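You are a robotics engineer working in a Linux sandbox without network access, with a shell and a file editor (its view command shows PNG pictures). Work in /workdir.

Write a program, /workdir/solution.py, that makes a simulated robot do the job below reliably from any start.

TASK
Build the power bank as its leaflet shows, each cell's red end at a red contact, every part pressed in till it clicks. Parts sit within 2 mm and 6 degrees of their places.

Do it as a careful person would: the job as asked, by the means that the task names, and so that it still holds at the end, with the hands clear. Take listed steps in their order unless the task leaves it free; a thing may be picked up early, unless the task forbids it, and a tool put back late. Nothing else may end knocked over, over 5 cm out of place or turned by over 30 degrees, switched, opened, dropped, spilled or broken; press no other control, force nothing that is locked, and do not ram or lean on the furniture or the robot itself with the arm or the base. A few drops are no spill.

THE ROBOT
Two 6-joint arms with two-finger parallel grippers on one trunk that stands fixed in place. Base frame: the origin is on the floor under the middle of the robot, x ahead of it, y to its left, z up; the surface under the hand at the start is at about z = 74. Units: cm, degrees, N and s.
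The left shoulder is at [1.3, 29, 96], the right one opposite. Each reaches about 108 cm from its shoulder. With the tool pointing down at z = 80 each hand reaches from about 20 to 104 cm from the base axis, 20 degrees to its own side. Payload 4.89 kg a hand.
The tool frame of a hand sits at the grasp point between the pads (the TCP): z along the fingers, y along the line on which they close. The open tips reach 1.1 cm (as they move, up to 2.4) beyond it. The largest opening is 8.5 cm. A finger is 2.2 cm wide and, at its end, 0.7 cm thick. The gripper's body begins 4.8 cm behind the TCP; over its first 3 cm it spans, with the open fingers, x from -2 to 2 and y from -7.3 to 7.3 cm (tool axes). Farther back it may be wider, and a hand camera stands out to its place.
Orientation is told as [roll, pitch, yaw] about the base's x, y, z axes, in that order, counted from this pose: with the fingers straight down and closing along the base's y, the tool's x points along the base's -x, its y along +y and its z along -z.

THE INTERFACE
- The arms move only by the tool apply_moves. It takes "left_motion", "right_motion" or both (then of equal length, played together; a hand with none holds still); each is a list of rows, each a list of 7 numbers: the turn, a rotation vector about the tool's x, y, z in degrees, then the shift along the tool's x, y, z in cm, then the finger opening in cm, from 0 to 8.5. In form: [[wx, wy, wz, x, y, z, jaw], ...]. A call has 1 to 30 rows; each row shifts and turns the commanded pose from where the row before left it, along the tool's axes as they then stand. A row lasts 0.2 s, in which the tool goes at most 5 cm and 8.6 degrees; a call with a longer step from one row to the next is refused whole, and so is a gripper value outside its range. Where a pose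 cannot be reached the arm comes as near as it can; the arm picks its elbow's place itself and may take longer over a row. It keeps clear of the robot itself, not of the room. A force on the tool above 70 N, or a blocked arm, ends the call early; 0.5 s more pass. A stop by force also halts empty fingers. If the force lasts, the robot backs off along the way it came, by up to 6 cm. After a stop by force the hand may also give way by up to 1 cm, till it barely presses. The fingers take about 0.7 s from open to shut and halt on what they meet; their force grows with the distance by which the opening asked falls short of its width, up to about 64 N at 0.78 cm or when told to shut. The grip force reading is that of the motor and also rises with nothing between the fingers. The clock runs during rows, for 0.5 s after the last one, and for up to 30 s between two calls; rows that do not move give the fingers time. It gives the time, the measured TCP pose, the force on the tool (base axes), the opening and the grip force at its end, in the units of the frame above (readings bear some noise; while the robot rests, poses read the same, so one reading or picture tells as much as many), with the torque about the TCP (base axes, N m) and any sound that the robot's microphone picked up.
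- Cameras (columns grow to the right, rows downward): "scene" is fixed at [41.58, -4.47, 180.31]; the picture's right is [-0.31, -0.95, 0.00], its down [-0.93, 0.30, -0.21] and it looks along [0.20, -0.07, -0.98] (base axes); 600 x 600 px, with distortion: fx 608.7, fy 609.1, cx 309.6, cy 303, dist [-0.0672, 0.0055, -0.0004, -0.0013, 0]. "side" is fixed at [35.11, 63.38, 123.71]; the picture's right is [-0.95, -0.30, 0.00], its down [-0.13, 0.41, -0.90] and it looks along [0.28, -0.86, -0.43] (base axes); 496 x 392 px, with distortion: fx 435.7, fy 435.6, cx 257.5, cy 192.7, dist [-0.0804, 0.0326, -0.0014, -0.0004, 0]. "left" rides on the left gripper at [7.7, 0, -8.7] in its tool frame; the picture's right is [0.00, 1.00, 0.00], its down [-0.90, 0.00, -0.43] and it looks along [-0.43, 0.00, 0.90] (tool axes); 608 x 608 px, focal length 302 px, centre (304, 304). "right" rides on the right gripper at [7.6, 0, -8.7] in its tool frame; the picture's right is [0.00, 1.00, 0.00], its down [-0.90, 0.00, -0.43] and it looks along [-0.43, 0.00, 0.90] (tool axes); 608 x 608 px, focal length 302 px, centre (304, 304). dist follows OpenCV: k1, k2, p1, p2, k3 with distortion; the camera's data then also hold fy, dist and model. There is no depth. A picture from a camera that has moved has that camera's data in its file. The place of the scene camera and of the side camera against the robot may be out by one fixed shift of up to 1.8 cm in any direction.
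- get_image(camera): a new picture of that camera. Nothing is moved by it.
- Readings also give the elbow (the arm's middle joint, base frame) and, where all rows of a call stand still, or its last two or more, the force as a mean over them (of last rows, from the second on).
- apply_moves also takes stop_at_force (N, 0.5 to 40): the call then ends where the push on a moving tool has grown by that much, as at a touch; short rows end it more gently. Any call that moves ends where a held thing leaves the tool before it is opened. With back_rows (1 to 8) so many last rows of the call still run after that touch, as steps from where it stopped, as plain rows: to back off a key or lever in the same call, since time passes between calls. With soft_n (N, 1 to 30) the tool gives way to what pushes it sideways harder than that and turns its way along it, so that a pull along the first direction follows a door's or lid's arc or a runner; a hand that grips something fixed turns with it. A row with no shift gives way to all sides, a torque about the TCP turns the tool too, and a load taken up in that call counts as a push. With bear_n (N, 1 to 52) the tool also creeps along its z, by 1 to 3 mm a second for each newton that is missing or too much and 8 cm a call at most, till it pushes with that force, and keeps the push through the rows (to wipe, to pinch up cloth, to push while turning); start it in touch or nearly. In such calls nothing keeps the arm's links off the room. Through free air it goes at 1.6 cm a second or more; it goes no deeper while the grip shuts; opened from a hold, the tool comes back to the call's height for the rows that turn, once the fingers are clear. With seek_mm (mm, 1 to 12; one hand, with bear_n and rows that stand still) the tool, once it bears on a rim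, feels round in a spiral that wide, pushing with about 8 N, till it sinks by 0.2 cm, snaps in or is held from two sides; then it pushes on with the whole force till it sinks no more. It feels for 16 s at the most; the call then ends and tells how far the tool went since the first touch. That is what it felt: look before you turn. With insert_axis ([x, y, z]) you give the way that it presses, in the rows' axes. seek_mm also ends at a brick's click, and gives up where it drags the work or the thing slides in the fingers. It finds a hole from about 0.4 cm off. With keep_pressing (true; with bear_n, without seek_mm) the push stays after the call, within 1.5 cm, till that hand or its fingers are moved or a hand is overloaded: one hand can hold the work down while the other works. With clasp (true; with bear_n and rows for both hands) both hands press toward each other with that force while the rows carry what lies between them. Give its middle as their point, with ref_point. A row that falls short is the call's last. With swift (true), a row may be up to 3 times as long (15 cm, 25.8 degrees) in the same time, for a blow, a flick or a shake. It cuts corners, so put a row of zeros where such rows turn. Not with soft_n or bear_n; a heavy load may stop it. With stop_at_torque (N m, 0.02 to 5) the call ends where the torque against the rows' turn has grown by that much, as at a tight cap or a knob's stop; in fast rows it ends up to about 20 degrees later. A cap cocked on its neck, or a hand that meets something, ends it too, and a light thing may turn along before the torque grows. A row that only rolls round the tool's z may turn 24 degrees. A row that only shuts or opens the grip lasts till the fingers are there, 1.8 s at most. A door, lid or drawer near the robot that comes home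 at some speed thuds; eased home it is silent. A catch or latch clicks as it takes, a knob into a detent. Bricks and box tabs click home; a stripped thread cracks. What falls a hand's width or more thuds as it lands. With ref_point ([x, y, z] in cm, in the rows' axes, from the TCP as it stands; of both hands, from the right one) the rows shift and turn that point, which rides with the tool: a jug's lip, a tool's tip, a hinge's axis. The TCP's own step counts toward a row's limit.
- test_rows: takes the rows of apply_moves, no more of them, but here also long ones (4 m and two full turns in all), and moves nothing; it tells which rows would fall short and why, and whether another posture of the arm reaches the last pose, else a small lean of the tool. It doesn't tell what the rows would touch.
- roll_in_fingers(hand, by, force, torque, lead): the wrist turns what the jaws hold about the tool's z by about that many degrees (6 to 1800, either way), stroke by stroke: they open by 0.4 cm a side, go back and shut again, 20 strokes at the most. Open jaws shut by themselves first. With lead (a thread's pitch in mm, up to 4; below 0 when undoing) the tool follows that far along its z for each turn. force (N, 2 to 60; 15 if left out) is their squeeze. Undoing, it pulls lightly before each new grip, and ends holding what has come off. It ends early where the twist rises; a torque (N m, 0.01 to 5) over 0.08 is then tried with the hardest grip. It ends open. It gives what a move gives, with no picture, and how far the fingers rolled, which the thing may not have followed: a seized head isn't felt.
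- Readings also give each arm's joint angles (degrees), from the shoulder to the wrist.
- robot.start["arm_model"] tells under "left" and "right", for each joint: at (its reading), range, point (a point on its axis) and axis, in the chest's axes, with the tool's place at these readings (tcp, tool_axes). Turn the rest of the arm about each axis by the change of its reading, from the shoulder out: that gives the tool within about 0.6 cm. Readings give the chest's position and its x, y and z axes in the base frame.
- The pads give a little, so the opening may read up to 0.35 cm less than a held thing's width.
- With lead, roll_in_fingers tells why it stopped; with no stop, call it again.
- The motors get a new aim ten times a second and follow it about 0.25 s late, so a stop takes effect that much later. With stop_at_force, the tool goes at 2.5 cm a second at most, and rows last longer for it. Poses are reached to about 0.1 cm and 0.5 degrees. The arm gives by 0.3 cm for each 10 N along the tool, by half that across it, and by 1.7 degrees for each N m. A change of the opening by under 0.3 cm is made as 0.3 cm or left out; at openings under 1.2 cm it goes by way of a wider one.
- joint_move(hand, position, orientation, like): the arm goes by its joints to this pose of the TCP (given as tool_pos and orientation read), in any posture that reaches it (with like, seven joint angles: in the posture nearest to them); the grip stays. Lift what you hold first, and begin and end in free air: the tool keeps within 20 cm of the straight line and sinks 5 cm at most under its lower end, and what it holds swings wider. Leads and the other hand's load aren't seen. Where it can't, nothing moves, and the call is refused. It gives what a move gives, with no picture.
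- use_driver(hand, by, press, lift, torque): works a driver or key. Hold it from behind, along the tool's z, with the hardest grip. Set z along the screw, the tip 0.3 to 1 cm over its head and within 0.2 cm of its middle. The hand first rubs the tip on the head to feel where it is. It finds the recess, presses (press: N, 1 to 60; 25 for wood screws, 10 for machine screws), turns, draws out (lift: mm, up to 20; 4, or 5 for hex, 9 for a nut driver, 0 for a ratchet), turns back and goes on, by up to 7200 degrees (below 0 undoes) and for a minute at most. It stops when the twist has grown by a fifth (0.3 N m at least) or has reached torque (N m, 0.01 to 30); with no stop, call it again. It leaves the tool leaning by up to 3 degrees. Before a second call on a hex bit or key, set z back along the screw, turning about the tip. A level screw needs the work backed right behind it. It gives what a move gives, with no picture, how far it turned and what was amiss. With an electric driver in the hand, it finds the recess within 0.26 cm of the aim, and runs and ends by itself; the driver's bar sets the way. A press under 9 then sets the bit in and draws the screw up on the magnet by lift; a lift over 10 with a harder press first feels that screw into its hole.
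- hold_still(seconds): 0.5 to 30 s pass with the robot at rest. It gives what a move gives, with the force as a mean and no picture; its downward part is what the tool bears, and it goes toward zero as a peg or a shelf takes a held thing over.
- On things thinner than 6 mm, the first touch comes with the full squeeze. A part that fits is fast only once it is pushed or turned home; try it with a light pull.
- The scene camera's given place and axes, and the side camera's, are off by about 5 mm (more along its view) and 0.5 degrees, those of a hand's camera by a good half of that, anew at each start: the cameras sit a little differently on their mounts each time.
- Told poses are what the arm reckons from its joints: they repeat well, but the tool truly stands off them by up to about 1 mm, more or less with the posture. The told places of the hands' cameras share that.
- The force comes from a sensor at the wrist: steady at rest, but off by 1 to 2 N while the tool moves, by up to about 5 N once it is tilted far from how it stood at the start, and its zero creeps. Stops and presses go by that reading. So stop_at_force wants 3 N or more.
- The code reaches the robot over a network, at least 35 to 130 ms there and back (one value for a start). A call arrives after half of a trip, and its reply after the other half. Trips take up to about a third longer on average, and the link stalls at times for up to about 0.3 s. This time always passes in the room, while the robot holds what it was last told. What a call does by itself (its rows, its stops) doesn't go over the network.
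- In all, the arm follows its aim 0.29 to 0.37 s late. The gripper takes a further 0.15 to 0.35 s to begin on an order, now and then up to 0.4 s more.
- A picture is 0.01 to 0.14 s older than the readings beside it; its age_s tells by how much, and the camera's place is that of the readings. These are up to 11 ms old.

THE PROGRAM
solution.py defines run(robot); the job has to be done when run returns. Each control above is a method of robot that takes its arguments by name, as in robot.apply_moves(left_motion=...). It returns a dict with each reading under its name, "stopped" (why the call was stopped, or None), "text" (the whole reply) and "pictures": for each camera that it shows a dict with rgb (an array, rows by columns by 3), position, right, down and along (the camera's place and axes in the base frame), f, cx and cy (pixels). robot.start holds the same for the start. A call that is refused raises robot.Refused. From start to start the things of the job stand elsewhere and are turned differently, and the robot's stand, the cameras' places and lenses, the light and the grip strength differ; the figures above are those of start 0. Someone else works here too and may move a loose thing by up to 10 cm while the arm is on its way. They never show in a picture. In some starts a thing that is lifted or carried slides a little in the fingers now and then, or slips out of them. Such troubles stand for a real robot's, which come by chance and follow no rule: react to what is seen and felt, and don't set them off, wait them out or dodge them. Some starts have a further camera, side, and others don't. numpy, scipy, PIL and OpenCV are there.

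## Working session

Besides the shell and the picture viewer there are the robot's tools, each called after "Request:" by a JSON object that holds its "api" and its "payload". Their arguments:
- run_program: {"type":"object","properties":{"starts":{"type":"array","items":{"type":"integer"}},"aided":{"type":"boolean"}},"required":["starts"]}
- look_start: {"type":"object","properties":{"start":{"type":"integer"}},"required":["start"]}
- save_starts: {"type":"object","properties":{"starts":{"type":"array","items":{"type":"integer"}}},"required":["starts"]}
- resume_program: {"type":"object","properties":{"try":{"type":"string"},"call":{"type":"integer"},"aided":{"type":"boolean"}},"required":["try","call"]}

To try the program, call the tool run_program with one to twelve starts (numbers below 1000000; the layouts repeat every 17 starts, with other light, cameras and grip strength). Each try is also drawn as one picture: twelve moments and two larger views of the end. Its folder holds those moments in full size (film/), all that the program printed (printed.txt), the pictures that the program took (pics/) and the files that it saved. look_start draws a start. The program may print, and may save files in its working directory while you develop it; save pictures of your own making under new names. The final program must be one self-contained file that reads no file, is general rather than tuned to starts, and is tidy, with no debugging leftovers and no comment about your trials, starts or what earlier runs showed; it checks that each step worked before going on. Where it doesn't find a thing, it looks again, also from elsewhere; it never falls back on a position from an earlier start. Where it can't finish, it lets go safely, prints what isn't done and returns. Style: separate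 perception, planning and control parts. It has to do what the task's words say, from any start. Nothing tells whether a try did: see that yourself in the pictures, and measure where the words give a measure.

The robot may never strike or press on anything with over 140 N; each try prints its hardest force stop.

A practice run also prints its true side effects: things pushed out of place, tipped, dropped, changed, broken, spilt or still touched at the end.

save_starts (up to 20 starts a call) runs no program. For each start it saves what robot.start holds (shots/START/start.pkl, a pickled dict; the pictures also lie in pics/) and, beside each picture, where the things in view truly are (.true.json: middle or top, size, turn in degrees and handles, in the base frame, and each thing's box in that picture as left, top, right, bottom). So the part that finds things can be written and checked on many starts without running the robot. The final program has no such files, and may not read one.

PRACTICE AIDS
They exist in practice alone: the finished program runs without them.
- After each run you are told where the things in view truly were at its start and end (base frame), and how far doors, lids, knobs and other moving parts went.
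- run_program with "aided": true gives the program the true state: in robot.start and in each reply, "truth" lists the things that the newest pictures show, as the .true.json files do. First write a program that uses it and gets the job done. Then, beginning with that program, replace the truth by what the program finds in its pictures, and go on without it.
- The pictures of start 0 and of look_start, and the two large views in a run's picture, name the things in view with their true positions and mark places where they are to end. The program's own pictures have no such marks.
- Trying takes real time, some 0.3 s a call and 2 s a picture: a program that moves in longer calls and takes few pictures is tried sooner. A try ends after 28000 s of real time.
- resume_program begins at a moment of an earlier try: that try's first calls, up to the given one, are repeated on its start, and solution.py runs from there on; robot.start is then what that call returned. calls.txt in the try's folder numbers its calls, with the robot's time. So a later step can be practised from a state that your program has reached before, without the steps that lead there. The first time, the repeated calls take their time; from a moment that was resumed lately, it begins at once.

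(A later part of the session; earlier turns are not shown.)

```bash
cd /workdir; cat tmp/ctx.sh; bash tmp/ctx.sh 041_start130 276 330 210
```

```text
#!/bin/bash
# ctx.sh run from to
awk -v a=$2 -v b=$3 '{n=substr($1,2)+0; if(n>=a&&n<=b) print}' /workdir/runs/$1/log.txt | sed -e 's/, /,/g' -e 's/  */ /g' | cut -c1-${4:-170}
[276] l 3 [49.04,-7.9,79.26] [0.0,-0.2,44.7] tip 2.92 F [0.0,0.0,-0.3] w 2.21 17.9 
[276] ASIDE lean 65
[277] l 19 [51.1,-8.03,76.97] [-0.1,65.2,-0.1] tip 0.63 F [-5.1,0.5,1.7] w 2.21 18.0 
[278] l 1 [51.1,-8.02,76.72] [-0.1,65.2,-0.1] tip 0.38 F [-5.2,0.9,1.8] w 2.21 18.3 
[279] l 1 [51.1,-8.03,76.52] [0.0,65.2,-0.1] tip 0.18 F [-5.3,0.7,1.7] w 2.21 18.6 
[280] l 1 [51.1,-8.03,76.33] [0.0,65.2,-0.1] tip -0.01 F [-5.2,0.5,1.8] w 2.21 18.2 
[281] l 1 [51.1,-8.03,76.13] [0.0,65.2,-0.1] tip -0.21 F [-4.9,0.7,1.8] w 2.21 17.2 
[282] l 1 [51.1,-8.03,76.11] [0.0,65.3,0.0] tip -0.23 F [-4.8,0.3,4.5] w 2.21 18.1 
[283] l 3 [51.11,-8.01,76.02] [0.2,65.1,0.1] tip -0.25 F [-4.8,1.1,4.3] w 3.33 0.2 
[284] l 5 [53.86,-7.96,79.24] [0.1,65.0,0.1] tip 2.97 F [-5.2,1.2,1.2] w 3.33 0.0 
[285] l 11 [40.28,-8.04,91.06] [0.0,0.1,0.0] tip 16.04 F [0.2,0.1,0.0] w 8.51 0.1 
[287] l 6 [56.97,5.33,91.02] [-0.1,0.2,0.0] tip 16.00 F [-0.8,-0.1,0.7] w 8.51 0.1 
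[289] l 7 [56.98,-21.3,90.97] [0.1,0.2,0.0] tip 15.95 F [-0.1,0.4,0.1] w 8.51 0.1 
[290] FIND torch module [286,288,290] 19s 1.94 [49.3 -8. 74.6] t0 err [-0.13 -0. 0.25] 0.0 tilt 0
[291] l 6 [43.47,-8.01,81.65] [-0.1,0.1,0.0] tip 6.63 F [0.3,-0.7,0.3] w 8.51 0.1 
[293] l 5 [56.92,2.85,81.65] [-0.2,-0.2,0.0] tip 6.63 F [-0.1,-0.5,0.3] w 8.51 0.1 
[295] l 6 [56.95,-18.8,81.68] [0.0,-0.2,0.0] tip 6.66 F [-0.1,0.2,0.2] w 8.51 0.0 
[296] FIND torch module [292,294,296] 5s 1.94 [49.3 -8. 74.7] t0 err [-0.11 -0.01 0.26] -0.1 tilt 0
[297] l 26 [49.3,-7.97,80.01] [0.1,0.1,179.9] tip 3.74 F [0.0,0.0,0.8] w 3.36 0.0 
[297] SEIZE torch module (49.29,-8.01,77.00) y179.9 p-0.0 r0.0 w2.20 grazes False doubt 0.4
[298] l 3 [49.34,-7.99,76.99] [0.1,0.1,179.9] tip 0.72 F [-0.2,-0.2,0.6] w 3.36 0.1 
[299] l 3 [49.33,-7.99,77.0] [0.1,0.1,179.9] tip 0.66 F [-0.3,0.1,0.6] w 2.21 18.7 
[300] l 3 [49.3,-7.98,78.5] [0.1,0.1,179.9] tip 2.16 F [-0.1,-0.3,-0.5] w 2.21 18.4 
[301] l 14 [37.94,-25.72,79.67] [0.2,0.1,-89.8] tip 3.33 F [0.2,-0.2,0.4] w 2.21 18.7 
[302] fit torch module [302] (37.95,-25.66,76.83) y-89.8 p0.7 r0.2 [0.87] err [-0.05 0.14 0.18] 0.2 tilt 0 inhand (-0.06,0.00,-2.84) y0.0 p0.6 r-0.0
[302] fit white bottom shell [302] (37.92,-18.45,74.04) y-90.1 p0.0 r-0.1 [0.89] err [-0.08 0.05 0.09] -0.1 tilt 0 
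[302] fit white bottom shell [302] (37.92,-18.45,74.04) y-90.1 p0.0 r-0.1 [0.89] err [-0.08 0.05 0.09] -0.1 tilt 0 
[303] l 2 [37.96,-25.81,79.81] [0.2,-0.4,-89.8] tip 3.47 F [-0.1,-0.3,0.1] w 2.21 18.4 
[304] l 2 [37.93,-25.77,77.76] [0.1,-0.8,-90.3] tip 1.41 F [0.0,-0.1,0.5] w 1.84 0.0 stopped in row 2 (left hand): the held thing left the tool; the commanded pose is now the measured one
[304] PRINT Setback: the left arm stopped: stopped in row 2 (left hand): the held thing left the tool; the commanded pose is now the measured one
[305] r 2 [73.99,-37.98,109.97] [-0.1,-0.1,0.2] tip 34.21 F [0.4,-0.5,-0.3] w 6.24 0.0 
[306] r 3 [73.95,-37.98,112.44] [-0.1,-0.1,0.2] tip 36.68 F [0.4,-0.7,-0.1] w 6.24 0.0 
[307] r 2 [73.95,-37.97,110.04] [-0.1,-0.1,0.2] tip 34.28 F [0.5,-0.8,0.2] w 6.24 0.1 
[308] l 2 [37.93,-25.76,77.76] [0.1,-0.8,-90.3] tip 1.41 F [0.0,-0.1,0.5] w 1.84 0.0 
[309] l 3 [37.93,-25.76,77.76] [0.1,-0.8,-90.3] tip 1.48 F [0.0,-0.1,0.7] w 3.23 0.1 
[310] l 5 [37.88,-25.72,82.52] [0.1,-0.8,-90.3] tip 6.24 F [0.0,-0.3,-0.5] w 3.23 0.0 
[311] l 13 [46.93,-25.79,91.0] [0.1,0.0,-179.9] tip 15.98 F [-0.1,-0.5,-0.1] w 8.51 0.1 
[313] l 6 [31.26,-38.28,91.02] [0.0,0.1,-179.8] tip 16.00 F [-0.1,0.4,0.1] w 8.51 0.0 left hand out of reach,approached as far as the arm can: row 5 (row 5: the arm would meet the other arm; short by 1.3 cm and
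[313] PRINT Setback: the left arm fell short of its way
[314] r 2 [73.93,-37.99,110.04] [-0.1,-0.1,0.2] tip 34.28 F [0.5,-0.8,0.2] w 6.24 0.0 
[315] r 3 [73.94,-37.99,112.54] [-0.1,-0.1,0.2] tip 36.78 F [0.4,-0.7,0.6] w 6.24 0.2 
[316] r 2 [73.98,-38.0,109.99] [-0.1,-0.1,0.2] tip 34.23 F [0.2,0.0,0.2] w 6.24 0.0 
[317] l 2 [31.29,-38.25,91.02] [0.0,0.1,-179.8] tip 16.00 F [0.0,0.0,0.3] w 8.51 0.2 
[318] l 3 [31.29,-38.25,91.13] [0.0,0.1,-179.8] tip 16.11 F [0.1,-0.2,0.1] w 8.51 0.1 left hand out of reach,approached as far as the arm can: row 1 (row 1: the arm would meet the other arm; short by 1.1 cm and
[318] PRINT Setback: the left arm fell short of its way
[319] l 6 [46.98,-25.72,91.03] [0.1,0.0,-179.8] tip 16.01 F [-0.2,-0.3,-0.1] w 8.51 0.1 
[321] l 6 [31.25,-38.23,90.97] [0.0,0.1,-179.8] tip 15.95 F [0.0,-0.2,0.4] w 8.51 0.0 left hand out of reach,approached as far as the arm can: row 5 (row 5: the arm would meet the other arm; short by 1.3 cm and
[321] PRINT Setback: the left arm fell short of its way
[322] r 2 [73.99,-37.98,109.98] [-0.1,-0.1,0.2] tip 34.22 F [-0.6,-0.7,-0.1] w 6.24 0.0 
[323] r 3 [73.99,-37.99,112.49] [-0.1,-0.1,0.2] tip 36.73 F [0.2,-0.4,0.3] w 6.24 0.0 
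[324] r 2 [73.99,-37.99,110.02] [-0.1,-0.1,0.2] tip 34.26 F [-0.1,-0.2,0.0] w 6.24 0.0 
[325] l 2 [31.25,-38.22,91.01] [0.0,0.1,-179.8] tip 15.99 F [-0.3,0.0,0.4] w 8.51 0.0 
[326] l 3 [31.24,-38.25,91.2] [0.0,0.1,-179.8] tip 16.18 F [0.1,-0.1,0.1] w 8.51 0.0 left hand out of reach,approached as far as the arm can: row 1 (row 1: the arm would meet the other arm; short by 1.1 cm and 
[326] PRINT Setback: the left arm fell short of its way
[327] l 6 [47.0,-25.7,90.92] [0.1,0.0,-179.8] tip 15.90 F [-0.1,-0.5,0.6] w 8.51 0.1 
[329] l 6 [31.17,-38.3,90.98] [0.0,0.1,-179.8] tip 15.96 F [0.1,0.1,0.4] w 8.51 0.0 left hand out of reach,approached as far as the arm can: row 5 (row 5: the arm would meet the other arm; short by 1.2 cm and 0
[329] PRINT Setback: the left arm fell short of its way
[330] r 2 [73.99,-37.98,110.02] [-0.1,-0.1,0.2] tip 34.26 F [-0.2,-0.2,0.0] w 6.24 0.0 
```

```bash
cd /workdir; cat dev/p4_control.py | sed -n 1,400p
```

```text
# ====================================================================== Control

class Setback(Exception):
    """Something did not go as meant; the step may be tried again."""


class Arm:
    """One arm with its gripper and camera."""
    TOOL_AXES = np.array([-1, 1, -1])

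    def __init__(self, robot, side, room):
        self.robot, self.side, self.room = robot, side, room
        self.reach, self.eye = Reach(robot.start, side, room), Eye()
        self.load = self.grip = None        # the held part and its pose in the hand
        self.gap = 0.0                      # the opening as it read when the part was taken
        self.clicked = False
        self.note(robot.start)
        self.aim, self.jaw = self.pose, min(8.5, self.opening)

    def note(self, reply):
        roll, pitch, yaw = reply[f"{self.side}_orientation"]
        self.pose = frame(*reply[f"{self.side}_tool_pos"], yaw, pitch, roll)
        self.opening, self.squeeze = reply[f"{self.side}_gripper_width"], reply[f"{self.side}_grip_force"]
        self.force = np.array(reply[f"{self.side}_force"])
        self.listen(reply)

    def listen(self, reply):
        self.clicked |= "snap" in str(reply.get("heard"))

    @property
    def has_lost(self):
        return self.load and (self.squeeze < 3 or abs(self.opening - self.gap) > 0.35)

    def play(self, poses, **options):
        """Leads the hand through these poses, one row each."""
        for first in range(0, len(poses), 30):
            chunk = [self.aim, *poses[first:first + 30]]
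            motions = [untwist(inverse(before) @ after) for before, after in zip(chunk, chunk[1:])]
            rows = [np.r_[motion[3:] * self.TOOL_AXES, motion[:3] * self.TOOL_AXES, self.jaw].tolist()
                    for motion in motions]
            reply = self.robot.apply_moves(**{f"{self.side}_motion": rows}, **options)
            self.note(reply)
            self.aim = self.pose if reply["stopped"] else chunk[-1]
            if reply["stopped"]:
                raise Setback(f"the {self.side} arm stopped: {reply['stopped']}")

    def move(self, *corners, stride=4.5, **options):
        """Moves along straight lines through free air and comes to rest."""
        poses = [self.aim]
        for corner in corners:
            if np.abs(corner - poses[-1]).max() > 1e-3:
                poses += self.reach.between(poses[-1], corner, stride)
        self.play([*poses[1:], corners[-1]], **options)
        lag = untwist(inverse(self.aim) @ self.pose)
        miss = np.linalg.norm(lag[:3])
        self.aim = self.aim @ twist(lag * (1 if miss > 0.15 else 0.2))
        if miss > 1:
            raise Setback(f"the {self.side} arm fell short of its way")
        if self.has_lost:
            raise Setback(f"the {self.load.name} has left the fingers")

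    def travel(self, goal, level):
        """Goes to a pose with the fingers and the load above this level on the way.

        A shell is carried higher over the table, since its clips catch parts that it passes closely.
        """
        points = hand_points(self.jaw)
        if self.load:
            points = np.r_[points, carry(self.grip, lattice(*self.load.box().T))]
            level += 4 * (self.load.is_shell and apart(self.aim, goal) > 3)
        self.move(*self.reach.route(self.aim, goal, level, points), stride=3.0 if self.load else 4.5)

    def settle(self, goal, tolerance):
        """Moves to a pose, within this tolerance along its x and y; joints that stick are freed by a small sway."""
        self.move(goal)
        for turn in range(8):
            if np.linalg.norm(carry(inverse(goal), self.pose[:3, 3])[:2] / tolerance) < 1:
                return
            sway = frame(0.15 * np.cos(2.4 * turn), 0.15 * np.sin(2.4 * turn), 0.15) @ goal
            self.move(sway, goal)

    def bear_down(self, goal, limit, stride=0.3, up=np.array([0, 0, 1])):
        """Sinks toward a pose in short steps until it is there, something clicks or it pushes with this force.

        Returns how far above the pose it has stopped.
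        """
        idle, clicked = self.force, self.clicked
        for _ in range(30):
            way = (goal - self.pose)[:3, 3]
            height, force = -way @ up, (self.force - idle) @ up
            if height < 0.05 or force > limit or self.clicked != clicked:
                break
            drift = (way + height * up) * (0.7 if force > 4 else 0)
            self.play([frame(*drift - min(stride, height) * up) @ self.aim])
        return (self.pose - goal)[:3, 3] @ up

    def set_jaw(self, opening):
        self.jaw = float(np.clip(opening, 0, 8.5))
        self.play([self.aim] * 3)

    def seize(self, part, pose, hand, width, grazes, doubt=0.4):
        """Brings the open fingers to a pose at a part and shuts them on this width, which may be off by `doubt`."""
        self.move(hand @ frame(z=0.9), hand @ frame(z=0.45 * grazes), stop_at_force=8)
        if grazes and self.bear_down(hand @ frame(z=-0.15), 2.5, 0.15, hand[:3, 2]) > 0.5:
            raise Setback(f"something is in the way of the fingers at the {part.name}")
        self.set_jaw(width - part.squeeze)
        while self.squeeze < 8 and self.jaw > max(0, width - doubt - 0.1):
            self.set_jaw(self.jaw - 0.35)
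        if self.squeeze < 4 or abs(self.opening - width + 0.1) > doubt or self.opening < min(0.2, width - 0.25):
            self.set_jaw(max(width, self.opening) + 0.5)
            raise Setback(f"the fingers did not close on the {part.name}")
        x, _, z = carry(inverse(self.pose), hand[:3, 3])
        self.load, self.grip, self.gap = part, frame(x, 0, z) @ inverse(hand) @ pose, self.opening

    def let_go(self, play=0.4):
        """Opens the fingers a little; returns where the part was."""
        pose, self.load, self.grip = self.pose @ self.grip, None, None
        self.set_jaw(self.gap + 0.003 * self.squeeze + play)
        return pose

    def look(self):
        reply = self.robot.get_image(camera=self.side)
        self.listen(reply)
        load = [(self.pose @ self.grip, self.load.box(0.15))] if self.load else []
        opening = self.gap + 0.25 if self.load else self.opening
        return View(reply["pictures"][self.side], self.eye, self.pose, opening, self.room.table, load)


class Builder:
    """Works through the leaflet."""
    ATTEMPTS = 20
    SITE, SIDING = (45, -10), (54, -10)     # about where the bank is built and where parts are laid aside

    def __init__(self, robot):
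        self.scene = Scene()
        self.arms = [Arm(robot, side, self.scene.room) for side in ("right", "left")]
        self.surveys = 0
        self.begin(None)

    def begin(self, step):
        self.step = step
        self.tried = []                     # poses at which the hand failed to get the part
        self.presses = 0                    # odd while the last thing tried with the part was to press it
        self.wedged = False                 # the part may sit too tight to be lifted out
        for arm in self.arms:
            arm.clicked = False

    def build(self):
        self.persist(self.lay_out_shell)
        for arm in self.arms:
            self.persist(self.calibrate, arm)
        while len(self.scene.done) < len(LEAFLET):
            self.begin(next(step for step in LEAFLET if step not in self.scene.done))
            self.persist(self.fit)

    def persist(self, action, *arguments):
        for _ in range(self.ATTEMPTS):
            try:
                return action(*arguments)
            except Setback as setback:
                print(f"Setback: {setback}")
                self.recover()
        raise Setback("too many setbacks")

    @property
    def headroom(self):
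        """The level above which a hand and its load are clear of everything on the table."""
        scene = self.scene
        return scene.room.table + max(LOOSE_TOP, scene.height()) + (0.7 if scene.stray is None else 3.5)

    @property
    def clicked(self):
        return any(arm.clicked for arm in self.arms)

    @property
    def by_turn(self):
        """The arms, the working one first."""
        return sorted(self.arms, key=lambda arm: arm is not self.arm)

    def use(self, arm):
        if arm is not self.arm:
            self.park(self.arm)
            self.arm = arm

    def park(self, arm):
        arm.travel(arm.reach.park, self.headroom + 5)

    # ------------------------------------------------------------ finding

    def survey(self):
        """Looks over the whole table with both hands and lists the loose parts."""
        scene, views = self.scene, []
        for arm in self.by_turn:
            for pose in survey_views(arm.side, scene.room.table, self.surveys):
                arm.travel(pose, self.headroom + 5)
                views.append(arm.look())
            self.park(arm)
        if not self.surveys:
            scene.room.chart(views)
        self.surveys += 1
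        if scene.bank is not None:
            self.spot_bank(views)
        found = inventory(views, scene.wanted(), scene.room, scene.bank_solids(0.5))
        scene.loose = {part: [pose for _, pose in results] for part, results in found.items()}
        for part, pose in scene.loose_parts():
            if part.is_shell:
                scene.room.mark(pose, part.box(1.5), bare=True)

    def spot_bank(self, views):
        """Looks for the bank anywhere in these views; it is unlikely to have been turned right round."""
        host, place = self.scene.host()
        results = [(quality * (1 if pose[:3, 0] @ self.scene.bank[:3, 0] > 0 else 0.45), pose)
                   for view in views for quality, pose in sight(view, host, self.scene.room, view.load, 3)]
        quality, pose = max(results, key=lambda result: result[0], default=(0, None))
        if quality > 0.3:
            self.scene.bank = levelled(pose) @ inverse(place)
        return quality > 0.3

    def find_bank(self):
        """Looks for the bank around where it was; from higher up if the hand is empty."""
        arm, bank = self.arm, self.scene.bank
        for x, y in ((3, 0), (3, 8), (3, -8), (12, 6), (-6, -6)):
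            if arm.load:
                pose = frame(*carry(bank, (x, y, 0))[:2] - arm.pose[:2, 3]) @ arm.pose
            else:
                pose = bank @ frame(x, y, 20)
            if arm.reach.allows(pose):
                arm.travel(pose, self.headroom)
                if self.spot_bank([arm.look()]):
                    return
        raise Setback("the bank is not to be seen")

    def measure_bank(self, views, solids=(), shifts=(0.3, 1.0), least=0.63):
        """Measures the bank in these views; tells whether they show it about where it was."""
        host, place = self.scene.host()
        fits = [follow(host, self.scene.bank @ place, views, STANDING, lambda view: [*view.load, *solids], shift, 4 * shift)
                for shift in shifts]
        pose, support = max(fits, key=lambda fit: np.mean(fit[1]))
        if min(support) > least:
            self.scene.bank = levelled(pose) @ inverse(place)
        return min(support) > least

    def calibrate(self, arm):
        """Finds how a hand's camera is mounted, from views of the bottom shell."""
        self.use(arm)
        self.find_bank()
        poses, views = calibration_views(self.scene.bank), []
        for pose in filter(arm.reach.allows, poses):
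            arm.travel(pose, self.headroom)
            views.append(arm.look())
        pose = align_eye(views, self.scene.bank)
        if pose is None:
            raise Setback("the views of the bottom shell disagree")
        self.scene.bank = pose

    # ------------------------------------------------------------ taking

    def take(self, part, seat):
        """Gets a part of this kind into a hand, ready for this seat, unless it is found lying in a seat."""
        scene = self.scene
        searches = [None, *search_places(scene.room.table, scene.bank, self.arm.pose), None]
        for _ in range(35):
            if scene.stray is not None:
                if self.retrieve(part, seat):
                    return
            elif self.arm.load:
                return
            elif scene.loose.get(part):
                self.pick(part, seat)
            elif not searches:
                break
            else:
                scene.stray = searches.pop(0)
                if scene.stray is None:
                    self.survey()
        raise Setback(f"no {part.name} is to be had")

    def pick(self, part, seat):
        """Goes for the loose part, with the arm and the grasp, that makes the least work."""
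        scene, options = self.scene, []
        for rough in scene.loose[part][:scene.wanted()[part]]:
            relief = scene.relief(but=rough)
            grasps = [(arm, plan_grasp(arm.reach, arm.pose, part, rough, seat, relief)) for arm in self.arms]
            options += [(grasp.cost + (arm is not self.arm) + apart(rough, seat) / 8, arm, rough, grasp)
                        for arm, grasp in grasps if grasp]
        if options:
            _, arm, rough, grasp = min(options, key=lambda option: option[0])
            self.use(arm)
            arm.jaw = grasp.opening
            sighting = self.inspect(part, rough, grasp.pose @ grasp.hand)
            if sighting:
                self.approach(part, *sighting, seat)
        elif scene.room.by_the_wall(scene.loose[part][0]):
            self.draw_from_wall(part)
        else:
            scene.stray = scene.loose[part].pop(0)

    def inspect(self, part, rough, hand):
        """Looks down on a loose part and notes where it is; returns the view and its pose, or None."""
        scene, arm = self.scene, self.arm
        level = max(rough[2, 3] + part.top, scene.room.table + LOOSE_TOP) + 1.5
        if scene.bank is not None and apart(rough, scene.bank) < 22:
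            level = max(level, self.headroom + 0.5)
        pose = top_view(arm.reach, part, hand, level)
        for rise in (0, 10):
            arm.travel(raised(pose, rise), self.headroom + 1)
            view = arm.look()
            results = [(quality - apart(found, rough) / 20, found)
                       for quality, found in sight(view, part, scene.room, scene.bank_solids(0.3)) if quality > 0.3]
            if results:
                found = max(results, key=lambda result: result[0])[1]
                scene.revise(part, rough, found)
                turn = wrapped((yaw_of(found) - yaw_of(rough)) * len(part.turns)) / len(part.turns)
                return (view, found) if apart(found, rough) < 2 and abs(turn) < 25 else None
        scene.revise(part, rough)
        return None

    def approach(self, part, first_view, rough, seat):
        """Measures a loose part from just above it and takes it if it is still there."""
        scene, arm = self.scene, self.arm
        grasp = plan_grasp(arm.reach, arm.pose, part, rough, seat, scene.relief(but=rough))
        if not grasp:
            return
        arm.jaw = grasp.opening
        arm.travel(raised(grasp.pose @ grasp.hand, part.top - part.tip_level + 1.6), arm.pose[2, 3] - 3)
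        if part is WHITE:
            align_eye([first_view], grasp.pose)
        views = [first_view, arm.look()]
        pose, support = follow(part, grasp.pose, views, LYING, turn=3)
        pose = scene.stray = at_rest(part, pose, views, scene.room.table)
        scene.revise(part, rough)
        if min(support) > 0.4 and tilt_of(pose) < 8:
            self.lift(part, pose, pose @ grasp.hand, part.width, grasp.grazes or part is PANE and pose[2, 3] < scene.room.table + 0.8)
            scene.stray = None

    def lift(self, part, pose, hand, width, grazes, doubt=0.4):
        arm = self.arm
        self.tried.append(hand)
        arm.seize(part, pose, hand, width, grazes, doubt)
        arm.move(raised(hand, 1.5), stride=0.8)
        in_bank = not part.is_shell and distance_to(self.scene.bank_solids(), [part.middle(pose)]) < 0.3
        if in_bank and not self.measure_bank([arm.look()], least=0.45):
            arm.move(hand, stride=0.5)
            arm.let_go(1.0)
            self.wedged = True
            raise Setback(f"the bank comes up with the {part.name}")
        self.tried.pop()

    def draw_from_wall(self, part):
        """Pulls a part that lies too near the wall for any grasp out into the open."""
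        scene, arm = self.scene, self.arms[0]
        self.use(arm)
        rough = scene.loose[part][0]
        plan = plan_drag(arm.reach, part, rough)
        if not plan:
            scene.revise(part, rough)
            return
        arm.jaw = 8
        arm.travel(raised(plan[1], 12), self.headroom + 2)
        pose, (support,) = follow(part, rough, [arm.look()], FLAT, shift=1.5, turn=6)
        plan = plan_drag(arm.reach, part, pose)
        if support < 0.4 or not plan:
            scene.revise(part, rough)
            return
        arm.jaw, hook, drawn = plan
        arm.move(raised(hook, 4))
        arm.move(hook, stop_at_force=10)
        arm.move(drawn, stride=0.7)
        arm.move(frame(y=-1, z=6) @ drawn)
        scene.revise(part, rough, frame(y=apart(hook, drawn) - 1) @ pose)

    def measure_load(self, view):
        """Measures where the held part sits between the fingers."""
        arm = self.arm
        if arm.load is not PANE:
            pose, (support,) = follow(arm.load, view.hand @ arm.grip, [view], HELD, shift=0.6, turn=0)
            if support < 0.4:
                self.scene.stray = pose
                raise Setback(f"the {arm.load.name} is not where it was in the fingers")
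            arm.grip = inverse(view.hand) @ pose
            view.load = [(pose, arm.load.box(0.15))]

    # ------------------------------------------------------------ getting back a stray part

    def retrieve(self, part, seat):
        """Takes the stray part for its seat, or else lays it down more handily; tells whether it lies in a seat."""
        scene = self.scene
        if self.arm.load:
            self.lay_aside(0)
        pose, views = self.examine(part)
        scene.stray = pose
        if pose is None:
            return False
        scene.bank_under(part, pose)
        step = scene.seat_under(part, pose)
        if step and self.presses % 2 == 0:
            self.step = step
```

```bash
cd /workdir; cat dev/p4_control.py | sed -n 400,800p
```

```text
            self.step = step
            return True
        self.presses += self.presses % 2

        def doubt(hand, opening):
            across = np.outer((-1, 1), opening / 2 + np.array([0.1, 0.7])).ravel()
            tips = carry(hand, lattice((-1.3, -1, -0.35, 0.35, 1, 1.3), across, -fingertip(opening)))
            low = tips[:, 2].min() < scene.room.table + 1.5
            tips[:, 2] = scene.room.table + 0.5
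            repeats = sum(apart(hand, old) < 0.6 and abs(hand[:3, 1] @ old[:3, 1]) > 0.95 for old in self.tried)
            return 4 * repeats + (10 * clutter(views, tips) if low else 0)

        relief = scene.relief()
        if not (len(self.tried) % 3 == 2 and self.push_out(part, pose, relief, doubt)
                or self.take_as_it_lies(part, pose, seat, relief, doubt)
                or part is FUSE and self.topple(pose, relief, doubt)
                or part.foot and self.stand_up(part, pose, relief, doubt)
                or part.is_shell and tilt_of(pose) > 170 and self.flip(part, pose, relief, doubt)
                or self.turn_over(part, pose, relief, doubt) or self.push_out(part, pose, relief, doubt)):
            if scene.room.by_the_wall(pose):
                scene.stray = None
                scene.revise(part, None, pose)
            self.tried.append(pose)
            raise Setback(f"the fingers can't get at the {part.name}")
        return False

    def examine(self, part):
        """Looks for the stray part, from high up and then from near; returns its pose and the views, or Nones."""
        scene = self.scene
        near = [*scene.stray[:2, 3], scene.room.table + 1]
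        views = self.look_around(near, 16)
        if scene.bank is not None and apart(scene.stray, scene.bank) < 15:
            showing = [view for view in views if view.sees(carry(scene.bank, WHITE.surface)).mean() > 0.5]
            if showing and not self.measure_bank(showing, least=0.45) and self.spot_bank(showing):
                self.measure_bank(showing, least=0.45)
        found = [(quality * 0.7 ** sum(apart(old, rough) < 2 for old in self.tried), rough)
                 for quality, rough in (scene.find(part, views, near, 12) if views else [])]
        for _, rough in distinct(found, 1.5)[:4]:
            views = self.look_around(part.middle(rough), 11 if part.is_shell else 7)
            for quality, pose in scene.find(part, views, part.middle(rough), 2)[:1] if views else []:
                if quality > 0.25:
                    return pose, views
        return None, None

    def look_around(self, place, height):
        """Views of a place from several sides, or none if it is out of reach."""
        height = max(height, self.headroom + 1.5 - place[2])
        solids = self.scene.built_solids()
        arm, poses = max(((arm, views_around(arm.reach, arm.pose, place, height, solids)) for arm in self.by_turn),
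                         key=lambda option: len(option[1]))
        views = []
        for pose in poses if len(poses) > 1 else []:
            self.use(arm)
            arm.jaw = 8.5
            arm.travel(pose, self.headroom)
            views.append(arm.look())
        return views

    def come_over(self, arm, hand, opening):
        self.use(arm)
        arm.jaw = opening
        arm.travel(hand @ frame(z=3), self.headroom)

    def take_as_it_lies(self, part, pose, seat, relief, doubt):
        for arm in self.by_turn if tilt_of(pose) < (6 if part is FUSE else 28) else []:
            grasp = plan_grasp(arm.reach, arm.pose, part, pose, seat, relief, doubt)
            if grasp and grasp.cost < 4.5:
                self.come_over(arm, grasp.pose @ grasp.hand, grasp.opening)
                self.lift(part, grasp.pose, grasp.pose @ grasp.hand, part.width, grasp.grazes or part is PANE)
                self.scene.stray = None
                return True
        return False

    def turn_over(self, part, pose, relief, doubt):
        """Pinches a part as it lies and lays it in the open, as nearly upright as the hand can lean."""
        for pinch, arm in product(pinches(part, pose, relief, doubt), self.by_turn):
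            if all(arm.reach.allows(pinch.hand @ frame(z=back)) for back in (0, 6)):
                self.come_over(arm, pinch.hand, pinch.opening)
                self.lift(part, pose, pinch.hand, pinch.width, pinch.grazes, 1.2)
                self.lay_aside(pinch.lean)
                return True
        return False

    def push(self, part, pose, relief, doubt, shifts, rise):
        """Pushes a part by the best of these shifts with the shut fingers, their tips this high above the ground."""
        for arm in self.by_turn:
            plan = plan_push(arm.reach, part, pose, self.scene.ways_out(part, pose, shifts, doubt), relief, doubt)
            if plan:
                hand, stroke = plan
                self.tried.append(hand)
                self.come_over(arm, hand, 0)
                arm.set_jaw(0)
                arm.move(raised(hand, 0.8), stop_at_force=8)
                start = raised(hand, arm.bear_down(raised(hand, -0.4), 2.5, 0.15) - 0.4 + rise)
                arm.move(start)
                self.scene.stray = frame(*stroke) @ pose
                arm.move(frame(*stroke) @ start, stride=0.5, stop_at_force=12)
                arm.move(raised(frame(*0.9 * stroke) @ start, 3))
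                return True
        return False

    def push_out(self, part, pose, relief, doubt):
        """Pushes a part away from what keeps the fingers off it; a shell only along or across itself."""
        heading = levelled(pose if abs(pose[2, 0]) < 0.7 else pose @ frame(yaw=90))[:3, :3]
        lengths, skip = ((4.5, 9, 13), 8) if part.is_shell else ((2.5, 4.5), 4)
        shifts = np.concatenate([ring(length, [0])[::skip] @ heading.T for length in lengths])
        return self.push(part, pose, relief, doubt, shifts, 0.12)

    def topple(self, pose, relief, doubt):
        """Lays flat a fuse that stands on a narrow side."""
        shifts = np.outer((-1.2, 1.2), levelled(pose)[:3, 0])
        return abs(pose[2, 0]) < 0.3 and self.push(FUSE, pose, relief, doubt, shifts, 0.8)

    def stand_up(self, part, pose, relief, doubt):
        """Takes a part that lies on its side by its foot and gives it to the other hand, which takes its head."""
        (lying, hand), width = by_its_foot(part, pose), part.foot[2]
        giver = next((arm for arm in self.by_turn if arm.reach.allows(hand)), None)
        if (abs(pose[2, 0]) < 0.92 if part is FUSE else abs(pose[2, 2]) > 0.2) or not giver:
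            return False
        if relief.leeway(hand, width + 1, width) < -0.2 or doubt(hand, width + 1) > 1:
            return False
        self.come_over(giver, hand, width + 1)
        self.lift(part, lying, hand, width, part is FUSE)
        _, hold = holds_on(part)[0]
        (taker, pose), views = self.hold_out(hold), []
        for side in (-4, 4):
            taker.travel(pose @ hold @ frame(0, side, 4.5), self.headroom)
            views.append(taker.look())
        fingers = [(giver.pose, box) for box in hand_blocks(width)]
        pose, support = follow(part, pose, views, HANDED, lambda view: fingers, 0.5, 0)
        if min(support) < 0.4:
            raise Setback(f"the {part.name} is not where it should be in the other hand")
        self.hand_over(pose, hold @ frame(z=0.1 * (part is FUSE)))
        self.scene.stray = None
        return True

    def flip(self, part, pose, relief, doubt):
        """Takes a shell that lies face down and gives it to the other hand, which lays it down face up."""
        (under, over), opening = from_both_faces(part), part.width + 1
        for giver, lying in product(self.by_turn, (pose, pose @ frame(yaw=180))):
            hand = lying @ under
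            if giver.reach.allows(hand) and relief.leeway(hand, opening, part.width) > 0 and doubt(hand, opening) < 5:
                self.come_over(giver, hand, opening)
                self.lift(part, lying, hand, part.width, False)
                taker, pose = self.hold_out(over)
                taker.travel(pose @ over @ frame(z=6), self.headroom)
                self.hand_over(pose, over)
                self.lay_aside(FLIP_LEAN)
                return True
        return False

    def hold_out(self, hold):
        """Brings the load to where the idle hand can take this hold on it; returns that hand and the load's pose."""
        giver, taker = self.by_turn
        level = self.scene.room.table + 8.7 + giver.load.half[0]
        place = meeting(level, *(hold if arm is taker else inverse(giver.grip) for arm in self.arms))
        giver.travel(place @ inverse(giver.grip), self.headroom)
        taker.jaw = giver.load.width + giver.load.margin
        return taker, giver.pose @ giver.grip

    def hand_over(self, pose, hold):
        """The idle hand takes the load, which is at this pose, and becomes the working one."""
        giver, taker = self.by_turn
        part = giver.load
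        taker.move(pose @ hold @ frame(z=2.5))
        taker.seize(part, pose, pose @ hold, part.width, part is FUSE)
        self.arm = taker
        giver.let_go(1.0)
        giver.move(giver.aim @ frame(z=4), stride=1.0)
        self.park(giver)

    def lay_aside(self, lean):
        scene, arm = self.scene, self.arm
        sites, relief = scene.clearings(arm.load, self.SIDING), scene.relief()
        goals = (plan_put_down(arm.reach, arm.load, arm.grip, pitch, sites, relief) for pitch in (lean, lean / 2, 0))
        goal = next((goal for goal in goals if goal is not None), None)
        if goal is None:
            raise Setback(f"there is no room to lay down the {arm.load.name}")
        self.put_down(goal)

    def put_down(self, goal):
        """Lowers the load by touch from above this pose of the hand; it is then the stray part."""
        arm = self.arm
        arm.travel(raised(goal, 0.9), self.headroom)
        arm.bear_down(raised(goal, -0.6), 2.5, 0.2)
        self.scene.stray = arm.let_go(1.0)
        arm.move(raised(arm.aim @ frame(z=2), 0.5), raised(arm.aim @ frame(z=3), 2), stride=1.5)

    # ------------------------------------------------------------ setting and pressing

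    def lay_out_shell(self):
        """Moves the bottom shell to the building site."""
        scene = self.scene
        if not self.surveys:
            self.survey()
        site = scene.clearings(WHITE, self.SITE, but=next(iter(scene.loose.get(WHITE, [])), None))[0]
        self.take(WHITE, site)
        goal = site @ inverse(self.arm.grip)
        self.arm.travel(raised(goal, LOOSE_TOP), self.headroom)
        if self.arm.bear_down(raised(goal, -0.4), 3) > 1.0:
            scene.room.mark(site, WHITE.box(), bare=False)
            raise Setback("something lies on the building site")
        pose = self.arm.let_go(1.0)
        scene.bank = frame(*pose[:2, 3], scene.room.table, yaw_of(pose))
        self.arm.move(raised(self.arm.aim, 3))

    def fit(self):
        """Takes the step's part, sets it into its seat, presses it home and checks it; goes on from any of these."""
        if self.step in self.scene.done:
            return
        if not self.clicked:
            self.take(self.step.part, self.scene.seat(self.step))
        if self.arm.load:
            self.set_in(self.step, self.line_up(self.step))
        if not self.clicked:
            self.press_home(self.step)
        self.check_seated(self.step)

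    def line_up(self, step):
        """Measures the seat and the held part; returns the hand's pose with the part in its seat."""
        scene, arm, part = self.scene, self.arm, step.part
        hover = self.headroom - 0.25 - scene.room.table - step.seat[2, 3] - part.bottom
        for attempt in range(5):
            over = raised(scene.seat(step) @ inverse(arm.grip), hover)
            views = []
            for pose in seat_views(part, scene.bank, over, arm.pose, attempt > 0):
                if views and part.is_shell:
                    arm.move(pose, stride=2.0)
                else:
                    arm.travel(pose, self.headroom - 0.25)
                views.append(arm.look())
                self.measure_load(views[-1])
            if self.measure_bank(views, least=0.5 if attempt else 0.63):
                goal = scene.seat(step) @ inverse(arm.grip)
                if apart(goal, over) < (0.5 if part.half[0] < 3 else 1.5):
                    arm.move(raised(goal, hover), stride=3.0)
                    return goal
            elif not self.spot_bank(views):
                self.find_bank()
        scene.stray = arm.pose @ arm.grip
        raise Setback(f"the seat of the {part.name} is not to be seen")

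    def set_in(self, step, goal):
        """Lowers the held part into its seat and lets go of it."""
        arm = self.arm
        lower = {FUSE: self.push_in_fuse, GREY: self.lower_shell, COVER: self.lower_shell,
                 CELL: self.lower_cell}.get(step.part, self.lower_part)
        self.wedged = False
        if not lower(step, goal):
            arm.move(raised(goal, step.release + 1.5), stride=1.0)
            raise Setback(f"the {step.part.name} does not enter its seat")
        self.scene.stray = arm.let_go()
        arm.move(raised(goal, step.release + 2.5), stride=1.0)

    def lower_part(self, step, goal):
        self.arm.settle(raised(goal, step.release + 0.45), 0.04)
        return self.arm.bear_down(raised(goal, step.release), 5, 0.25) < 0.3

    def lower_cell(self, step, goal):
        """A cell has little play along its bay, so it is aimed just before it is let go."""
        self.arm.move(raised(goal, step.release + 0.45))
        if self.arm.bear_down(raised(goal, step.release), 5, 0.25) > 0.3:
            return False
        self.arm.settle(raised(goal, step.release), (0.03, 0.15))
        return True

    def lower_shell(self, step, goal):
        """Lowers a shell by touch; while it hangs on the tabs of the one below, it is swayed from side to side."""
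        arm = self.arm
        arm.settle(raised(goal, step.release + 0.25), 0.03)
        height = arm.bear_down(goal, 2, 0.1)
        for sway in (0.17, -0.2, 0.25):
            if height > 0.15:
                arm.play([arm.aim @ frame(y=side * sway) for side in (1, 1, -1, -1, 0, 0)])
                height = arm.bear_down(goal, 1.5, 0.1)
        return height < step.release

    def push_in_fuse(self, step, goal):
        """Aims once more from just above the slot and pushes the fuse in while holding it."""
        arm = self.arm
        arm.move(raised(goal, 1.0))
        view = arm.look()
        self.measure_load(view)
        self.measure_bank([view], shifts=(0.15,), least=0.5)
        goal = self.scene.seat(step) @ inverse(arm.grip)
        arm.settle(raised(goal, 0.85), 0.02)
        return arm.bear_down(raised(goal, -0.1), 38, 0.25) < 0.5 or arm.clicked

    def press_home(self, step):
        """Checks how the part lies in its seat and presses it with the shut fingers till it clicks.

        A cell that lies aslant would jam, so it is set in anew; one that has jammed is pressed on its high end.
        """
        scene, arm, part = self.scene, self.arm, step.part
        tips = self.facing(scene.seat(step)) @ frame(z=step.face + fingertip(0))
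        self.presses += 1
        if apart(arm.pose, tips) > 1:
            arm.jaw = part.width + 0.5
            arm.travel(raised(tips, 2.5), self.headroom)
        heights = []
        for turn, spot_x in enumerate(step.spots * (1 if len(step.spots) > 1 else 2)):
            slant, above = self.check_ready(step), 0.6 * step.release + 0.15
            if part is CELL and abs(slant) > CELL_SLANT:
                if not self.wedged:
                    raise Setback("the cell lies aslant in its bay")
                spot_x, above = -2.3 * np.sign(slant), above + 0.4
            tips = self.facing(scene.seat(step) @ frame(spot_x, 0, step.face + fingertip(0)))
            arm.jaw = 0
            arm.move(raised(tips, 2.5), raised(tips, 2.5))
            arm.set_jaw(0)
            arm.move(raised(tips, above))
            self.wedged = True
            arm.bear_down(raised(tips, -0.5), step.force + 4 * min(turn + self.presses - 1, 3 if part is CELL else 2))
            heights.append(arm.pose[2, 3] - tips[2, 3])
            arm.move(raised(tips, 2.5), stride=1.5)
            if arm.clicked and heights[-1] < 0.2:
                return
            arm.set_jaw(part.width + 0.5)
        if self.presses < 5 or max(heights) > 0.05:
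            raise Setback(f"the {part.name} has not clicked in")
        print(f"The {part.name} is pressed down to its depth, but no click was heard.")

    def check_ready(self, step):
        """Looks at the bank and at the part in its seat, at a cell from two sides; returns the part's pitch."""
        scene, arm, part = self.scene, self.arm, step.part
        views = [arm.look()]
        if part is CELL:
            arm.move(*seat_views(part, scene.bank, raised(arm.aim, 0.5), arm.pose, False))
            views.append(arm.look())
        pose, support = follow(part, raised(scene.seat(step), 0.5 * step.release), views, LYING / (1 if part is CELL else 3))
        if not part.is_shell:
            self.measure_bank(views, [(pose, part.box(0.1))], (0.4,))
        elif min(support) > 0.6:
            scene.bank_under(part, pose)
        if part is not PANE and (min(support) < 0.35 or apart(pose, scene.seat(step)) > 0.45):
            raise Setback(f"the {part.name} does not lie ready in its seat")
        return pitch_of(pose)

    def facing(self, pose):
        """This pose of the hand or its half turn, whichever is nearer."""
        return min((pose, pose @ frame(yaw=180)), key=lambda hand: abs(wrapped(yaw_of(hand) - yaw_of(self.arm.pose))))

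    def check_seated(self, step):
        """Looks down on a part that has clicked and on the bank, which the press may have shifted."""
        scene, arm, part = self.scene, self.arm, step.part
        scene.done.append(step)
        scene.stray, arm.jaw = None, 3
        arm.travel(top_view(arm.reach, part, self.facing(scene.seat(step)), self.headroom + 0.5), self.headroom)
        view = arm.look()
        if self.measure_bank([view]) and part is not PANE:
            pose, (support,) = follow(part, scene.seat(step), [view], FLAT, shift=0.3)
            if support > 0.6 and apart(pose, scene.seat(step)) > 0.2:
                print(f"The {part.name} has clicked but seems {10 * apart(pose, scene.seat(step)):.0f} mm off its place.")

    # ------------------------------------------------------------ getting clear

    def recover(self):
        """Lifts the hands clear and parks the idle one; the working one keeps what it still holds."""
        for arm in self.by_turn[::-1]:
            try:
                arm.play([arm.aim] * 2)
                if arm.load and (arm.has_lost or arm.clicked or arm is not self.arm):
                    pose = arm.let_go(0.4 if arm.clicked else 1.0)
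                    self.scene.stray = pose if arm is self.arm else self.scene.stray
                elif not arm.load and arm.squeeze > 4 and arm.opening > 0.05:
                    arm.set_jaw(arm.opening + 0.8)
                back = arm.pose @ frame(z=2.5)
                arm.move(back, raised(back, max(0, self.headroom + 2.5 - back[2, 3])), stride=1.5)
                if arm is not self.arm:
                    self.park(arm)
            except Setback as setback:
                print(f"Setback: {setback}")

    def finish(self):
        """Puts down what is still held and takes the hands away."""
        if self.arm.load:
            self.persist(lambda: self.arm.load and self.lay_aside(0))
        self.arm.jaw = 8.5
        self.park(self.arm)


def run(robot):
    builder = Builder(robot)
    try:
        builder.build()
    except (Setback, robot.Refused) as reason:
        print(f"Giving up: {reason}")
    try:
        builder.finish()
    except (Setback, robot.Refused) as reason:
        print(f"The hands may not be clear: {reason}")
    missing = [step.part.name for step in LEAFLET if step not in builder.scene.done]
    print("Not fitted: " + ", ".join(missing) if missing else "The power bank is built; every part clicked in.")
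```

```bash
cd /workdir; sed -n 1,130p dev/p3_planning.py
```

```text
# ===================================================================== Planning

LOOSE_TOP = 2.5     # no loose part stands higher above the table


def distance_to(solids, points):
    """How near the points come to the solids."""
    nearest = np.inf
    for pose, box in solids:
        local = carry(inverse(pose), points)
        nearest = min(nearest, np.linalg.norm(local - np.clip(local, *box), axis=-1).min())
    return nearest


@lru_cache(maxsize=256)
def hand_points(opening):
    """Points on the underside of the fingers, the gripper and its camera."""
    boxes = [*hand_blocks(opening), block((-10, -2.4), (-2.5, 2.5), (6.5, 12)), block((-3.8, 3.8), (-3, 3), (7.8, 18)),
             block((-5, 5), (-5, 5), (18, 30))]
    return np.concatenate([lattice(np.linspace(low[0], high[0], 8), np.linspace(low[1], high[1], 4), low[2])
                           for low, high in boxes])


class Relief:
    """How high the known things stand, as a map of the table."""
    CORNER, GRAIN, SIZE = np.array([10, -90]), 0.1, np.array([1000, 1500])

    def __init__(self, solids, table):
        self.heights = np.full(self.SIZE[::-1], table, np.float32)
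        for corners in sorted((carry(pose, lattice(*box.T)) for pose, box in solids), key=lambda at: at[:, 2].max()):
            cv2.fillConvexPoly(self.heights, cv2.convexHull(self.cells(corners)), corners[:, 2].max())

    def cells(self, points):
        return np.int32(np.clip(np.rint((points[:, :2] - self.CORNER) / self.GRAIN), 0, self.SIZE - 1))

    def clearance(self, points):
        x, y = self.cells(points).T
        return np.min(points[:, 2] - self.heights[y, x])

    def leeway(self, hand, opening, width):
        """How far a hand that closes from this opening to this width could still sink."""
        return min(self.clearance(carry(hand, hand_points(round(gap, 1)))) for gap in (opening, width))

    def crowds(self, hand, opening):
        """Whether something stands right beside the open fingers."""
        return self.clearance(carry(hand, hand_points(round(opening + 0.6, 1)) * [1.25, 1, 1])) < -0.25


class Scene:
    """What is built so far and where the other parts are believed to be."""

    def __init__(self):
        self.room = Room(TABLE)
        self.loose = {}             # for each kind of part its likely poses, the surest first
        self.bank = None            # the pose of the bottom shell, once it lies on the building site
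        self.done = []
        self.stray = None           # where the part in work is, unless it is at its first place or held for its seat

    def wanted(self):
        parts = [step.part for step in LEAFLET if step not in self.done]
        return Counter(parts if self.bank is not None else [WHITE, *parts])

    def seat(self, step):
        return self.bank @ step.seat

    def height(self):
        return max([WHITE.top] + [step.seat[2, 3] + step.part.top for step in self.done])

    def layer(self):
        """The topmost shell, its pose in the bank and the steps that are done in it."""
        part, seat, steps = WHITE, np.eye(4), []
        for step in self.done:
            part, seat, steps = (step.part, step.seat, []) if step.part in (GREY, COVER) else (part, seat, [*steps, step])
        return part, seat, steps

    def host(self):
        """The topmost shell as it looks now, and its pose in the bank."""
        part, seat, steps = self.layer()
        cells = np.array([step.seat[:3, 3] - seat[:3, 3] for step in steps if step.part is CELL])
        return replace(filled(part, cells), rests=(seat[2, 3],)), seat

    def bank_solids(self, grow=0.0):
        if self.bank is None:
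            return []
        return [(self.bank, replace(WHITE, top=self.height()).box(grow))]

    def built_solids(self):
        """The walls of the topmost shell and what is seated in it."""
        if self.bank is None:
            return []
        host, place = self.host()
        inside = [(self.seat(step), box) for step in self.layer()[2] if step.part is not CELL
                  for box in step.part.body or [step.part.box()]]
        return [(self.bank @ place, wall) for wall in host.walls or [host.box()]] + inside

    def loose_parts(self, but=None):
        wanted = self.wanted()
        others = wanted - Counter([] if self.stray is None else list(wanted)[:1])
        return [(part, pose) for part, poses in self.loose.items() for pose in poses[:others[part]] if pose is not but]

    def loose_solids(self, but=None):
        return [(pose, part.box()) for part, pose in self.loose_parts(but)]

    def relief(self, but=None):
        built = [(pose, box + [[-0.05, -0.05, 0], [0.05, 0.05, 0.05]]) for pose, box in self.built_solids()]
        return Relief(self.loose_solids(but) + built, self.room.table)

    def colours(self, view):
        """Where the known things show their colours in a view, as (colour, points)."""
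        things = self.loose_parts() + [(step.part, self.seat(step)) for step in self.layer()[2]]
        known = [(colour, carry(pose, 1.08 * part.skin.points[part.skin.colours == colour]))
                 for part, pose in things if part.skin for colour in set(part.skin.colours)]
        if self.bank is not None:
            corners = lattice(*WHITE.box(0.15).T)
            faces = [carry(self.bank, corners[side * corners[:, axis] > 0.5]) for axis in range(3) for side in (-1, 1)]
            known += [("white", face) for face in faces
                      if len(face) and (self.layer()[0] is WHITE or view.sees(face.mean(0)[None], self.built_solids())[0])]
        if self.layer()[0] is GREY:
            known += [("black", carry(self.bank, oblong(0, 0, *GREY.half, (2.4, self.height()))))]
        if self.layer()[0] is COVER:
            known += [("shaded", carry(self.bank, oblong(PORT_X, WINDOW_Y, 1.5, 1.3, self.height())))]
        return known

    def lies(self, part):
        """The heights and tilts at which a fallen part is looked for right side up."""
        table, top = self.room.table, self.height()
        if part in (CELL, FUSE, BUTTON):
            return []
```

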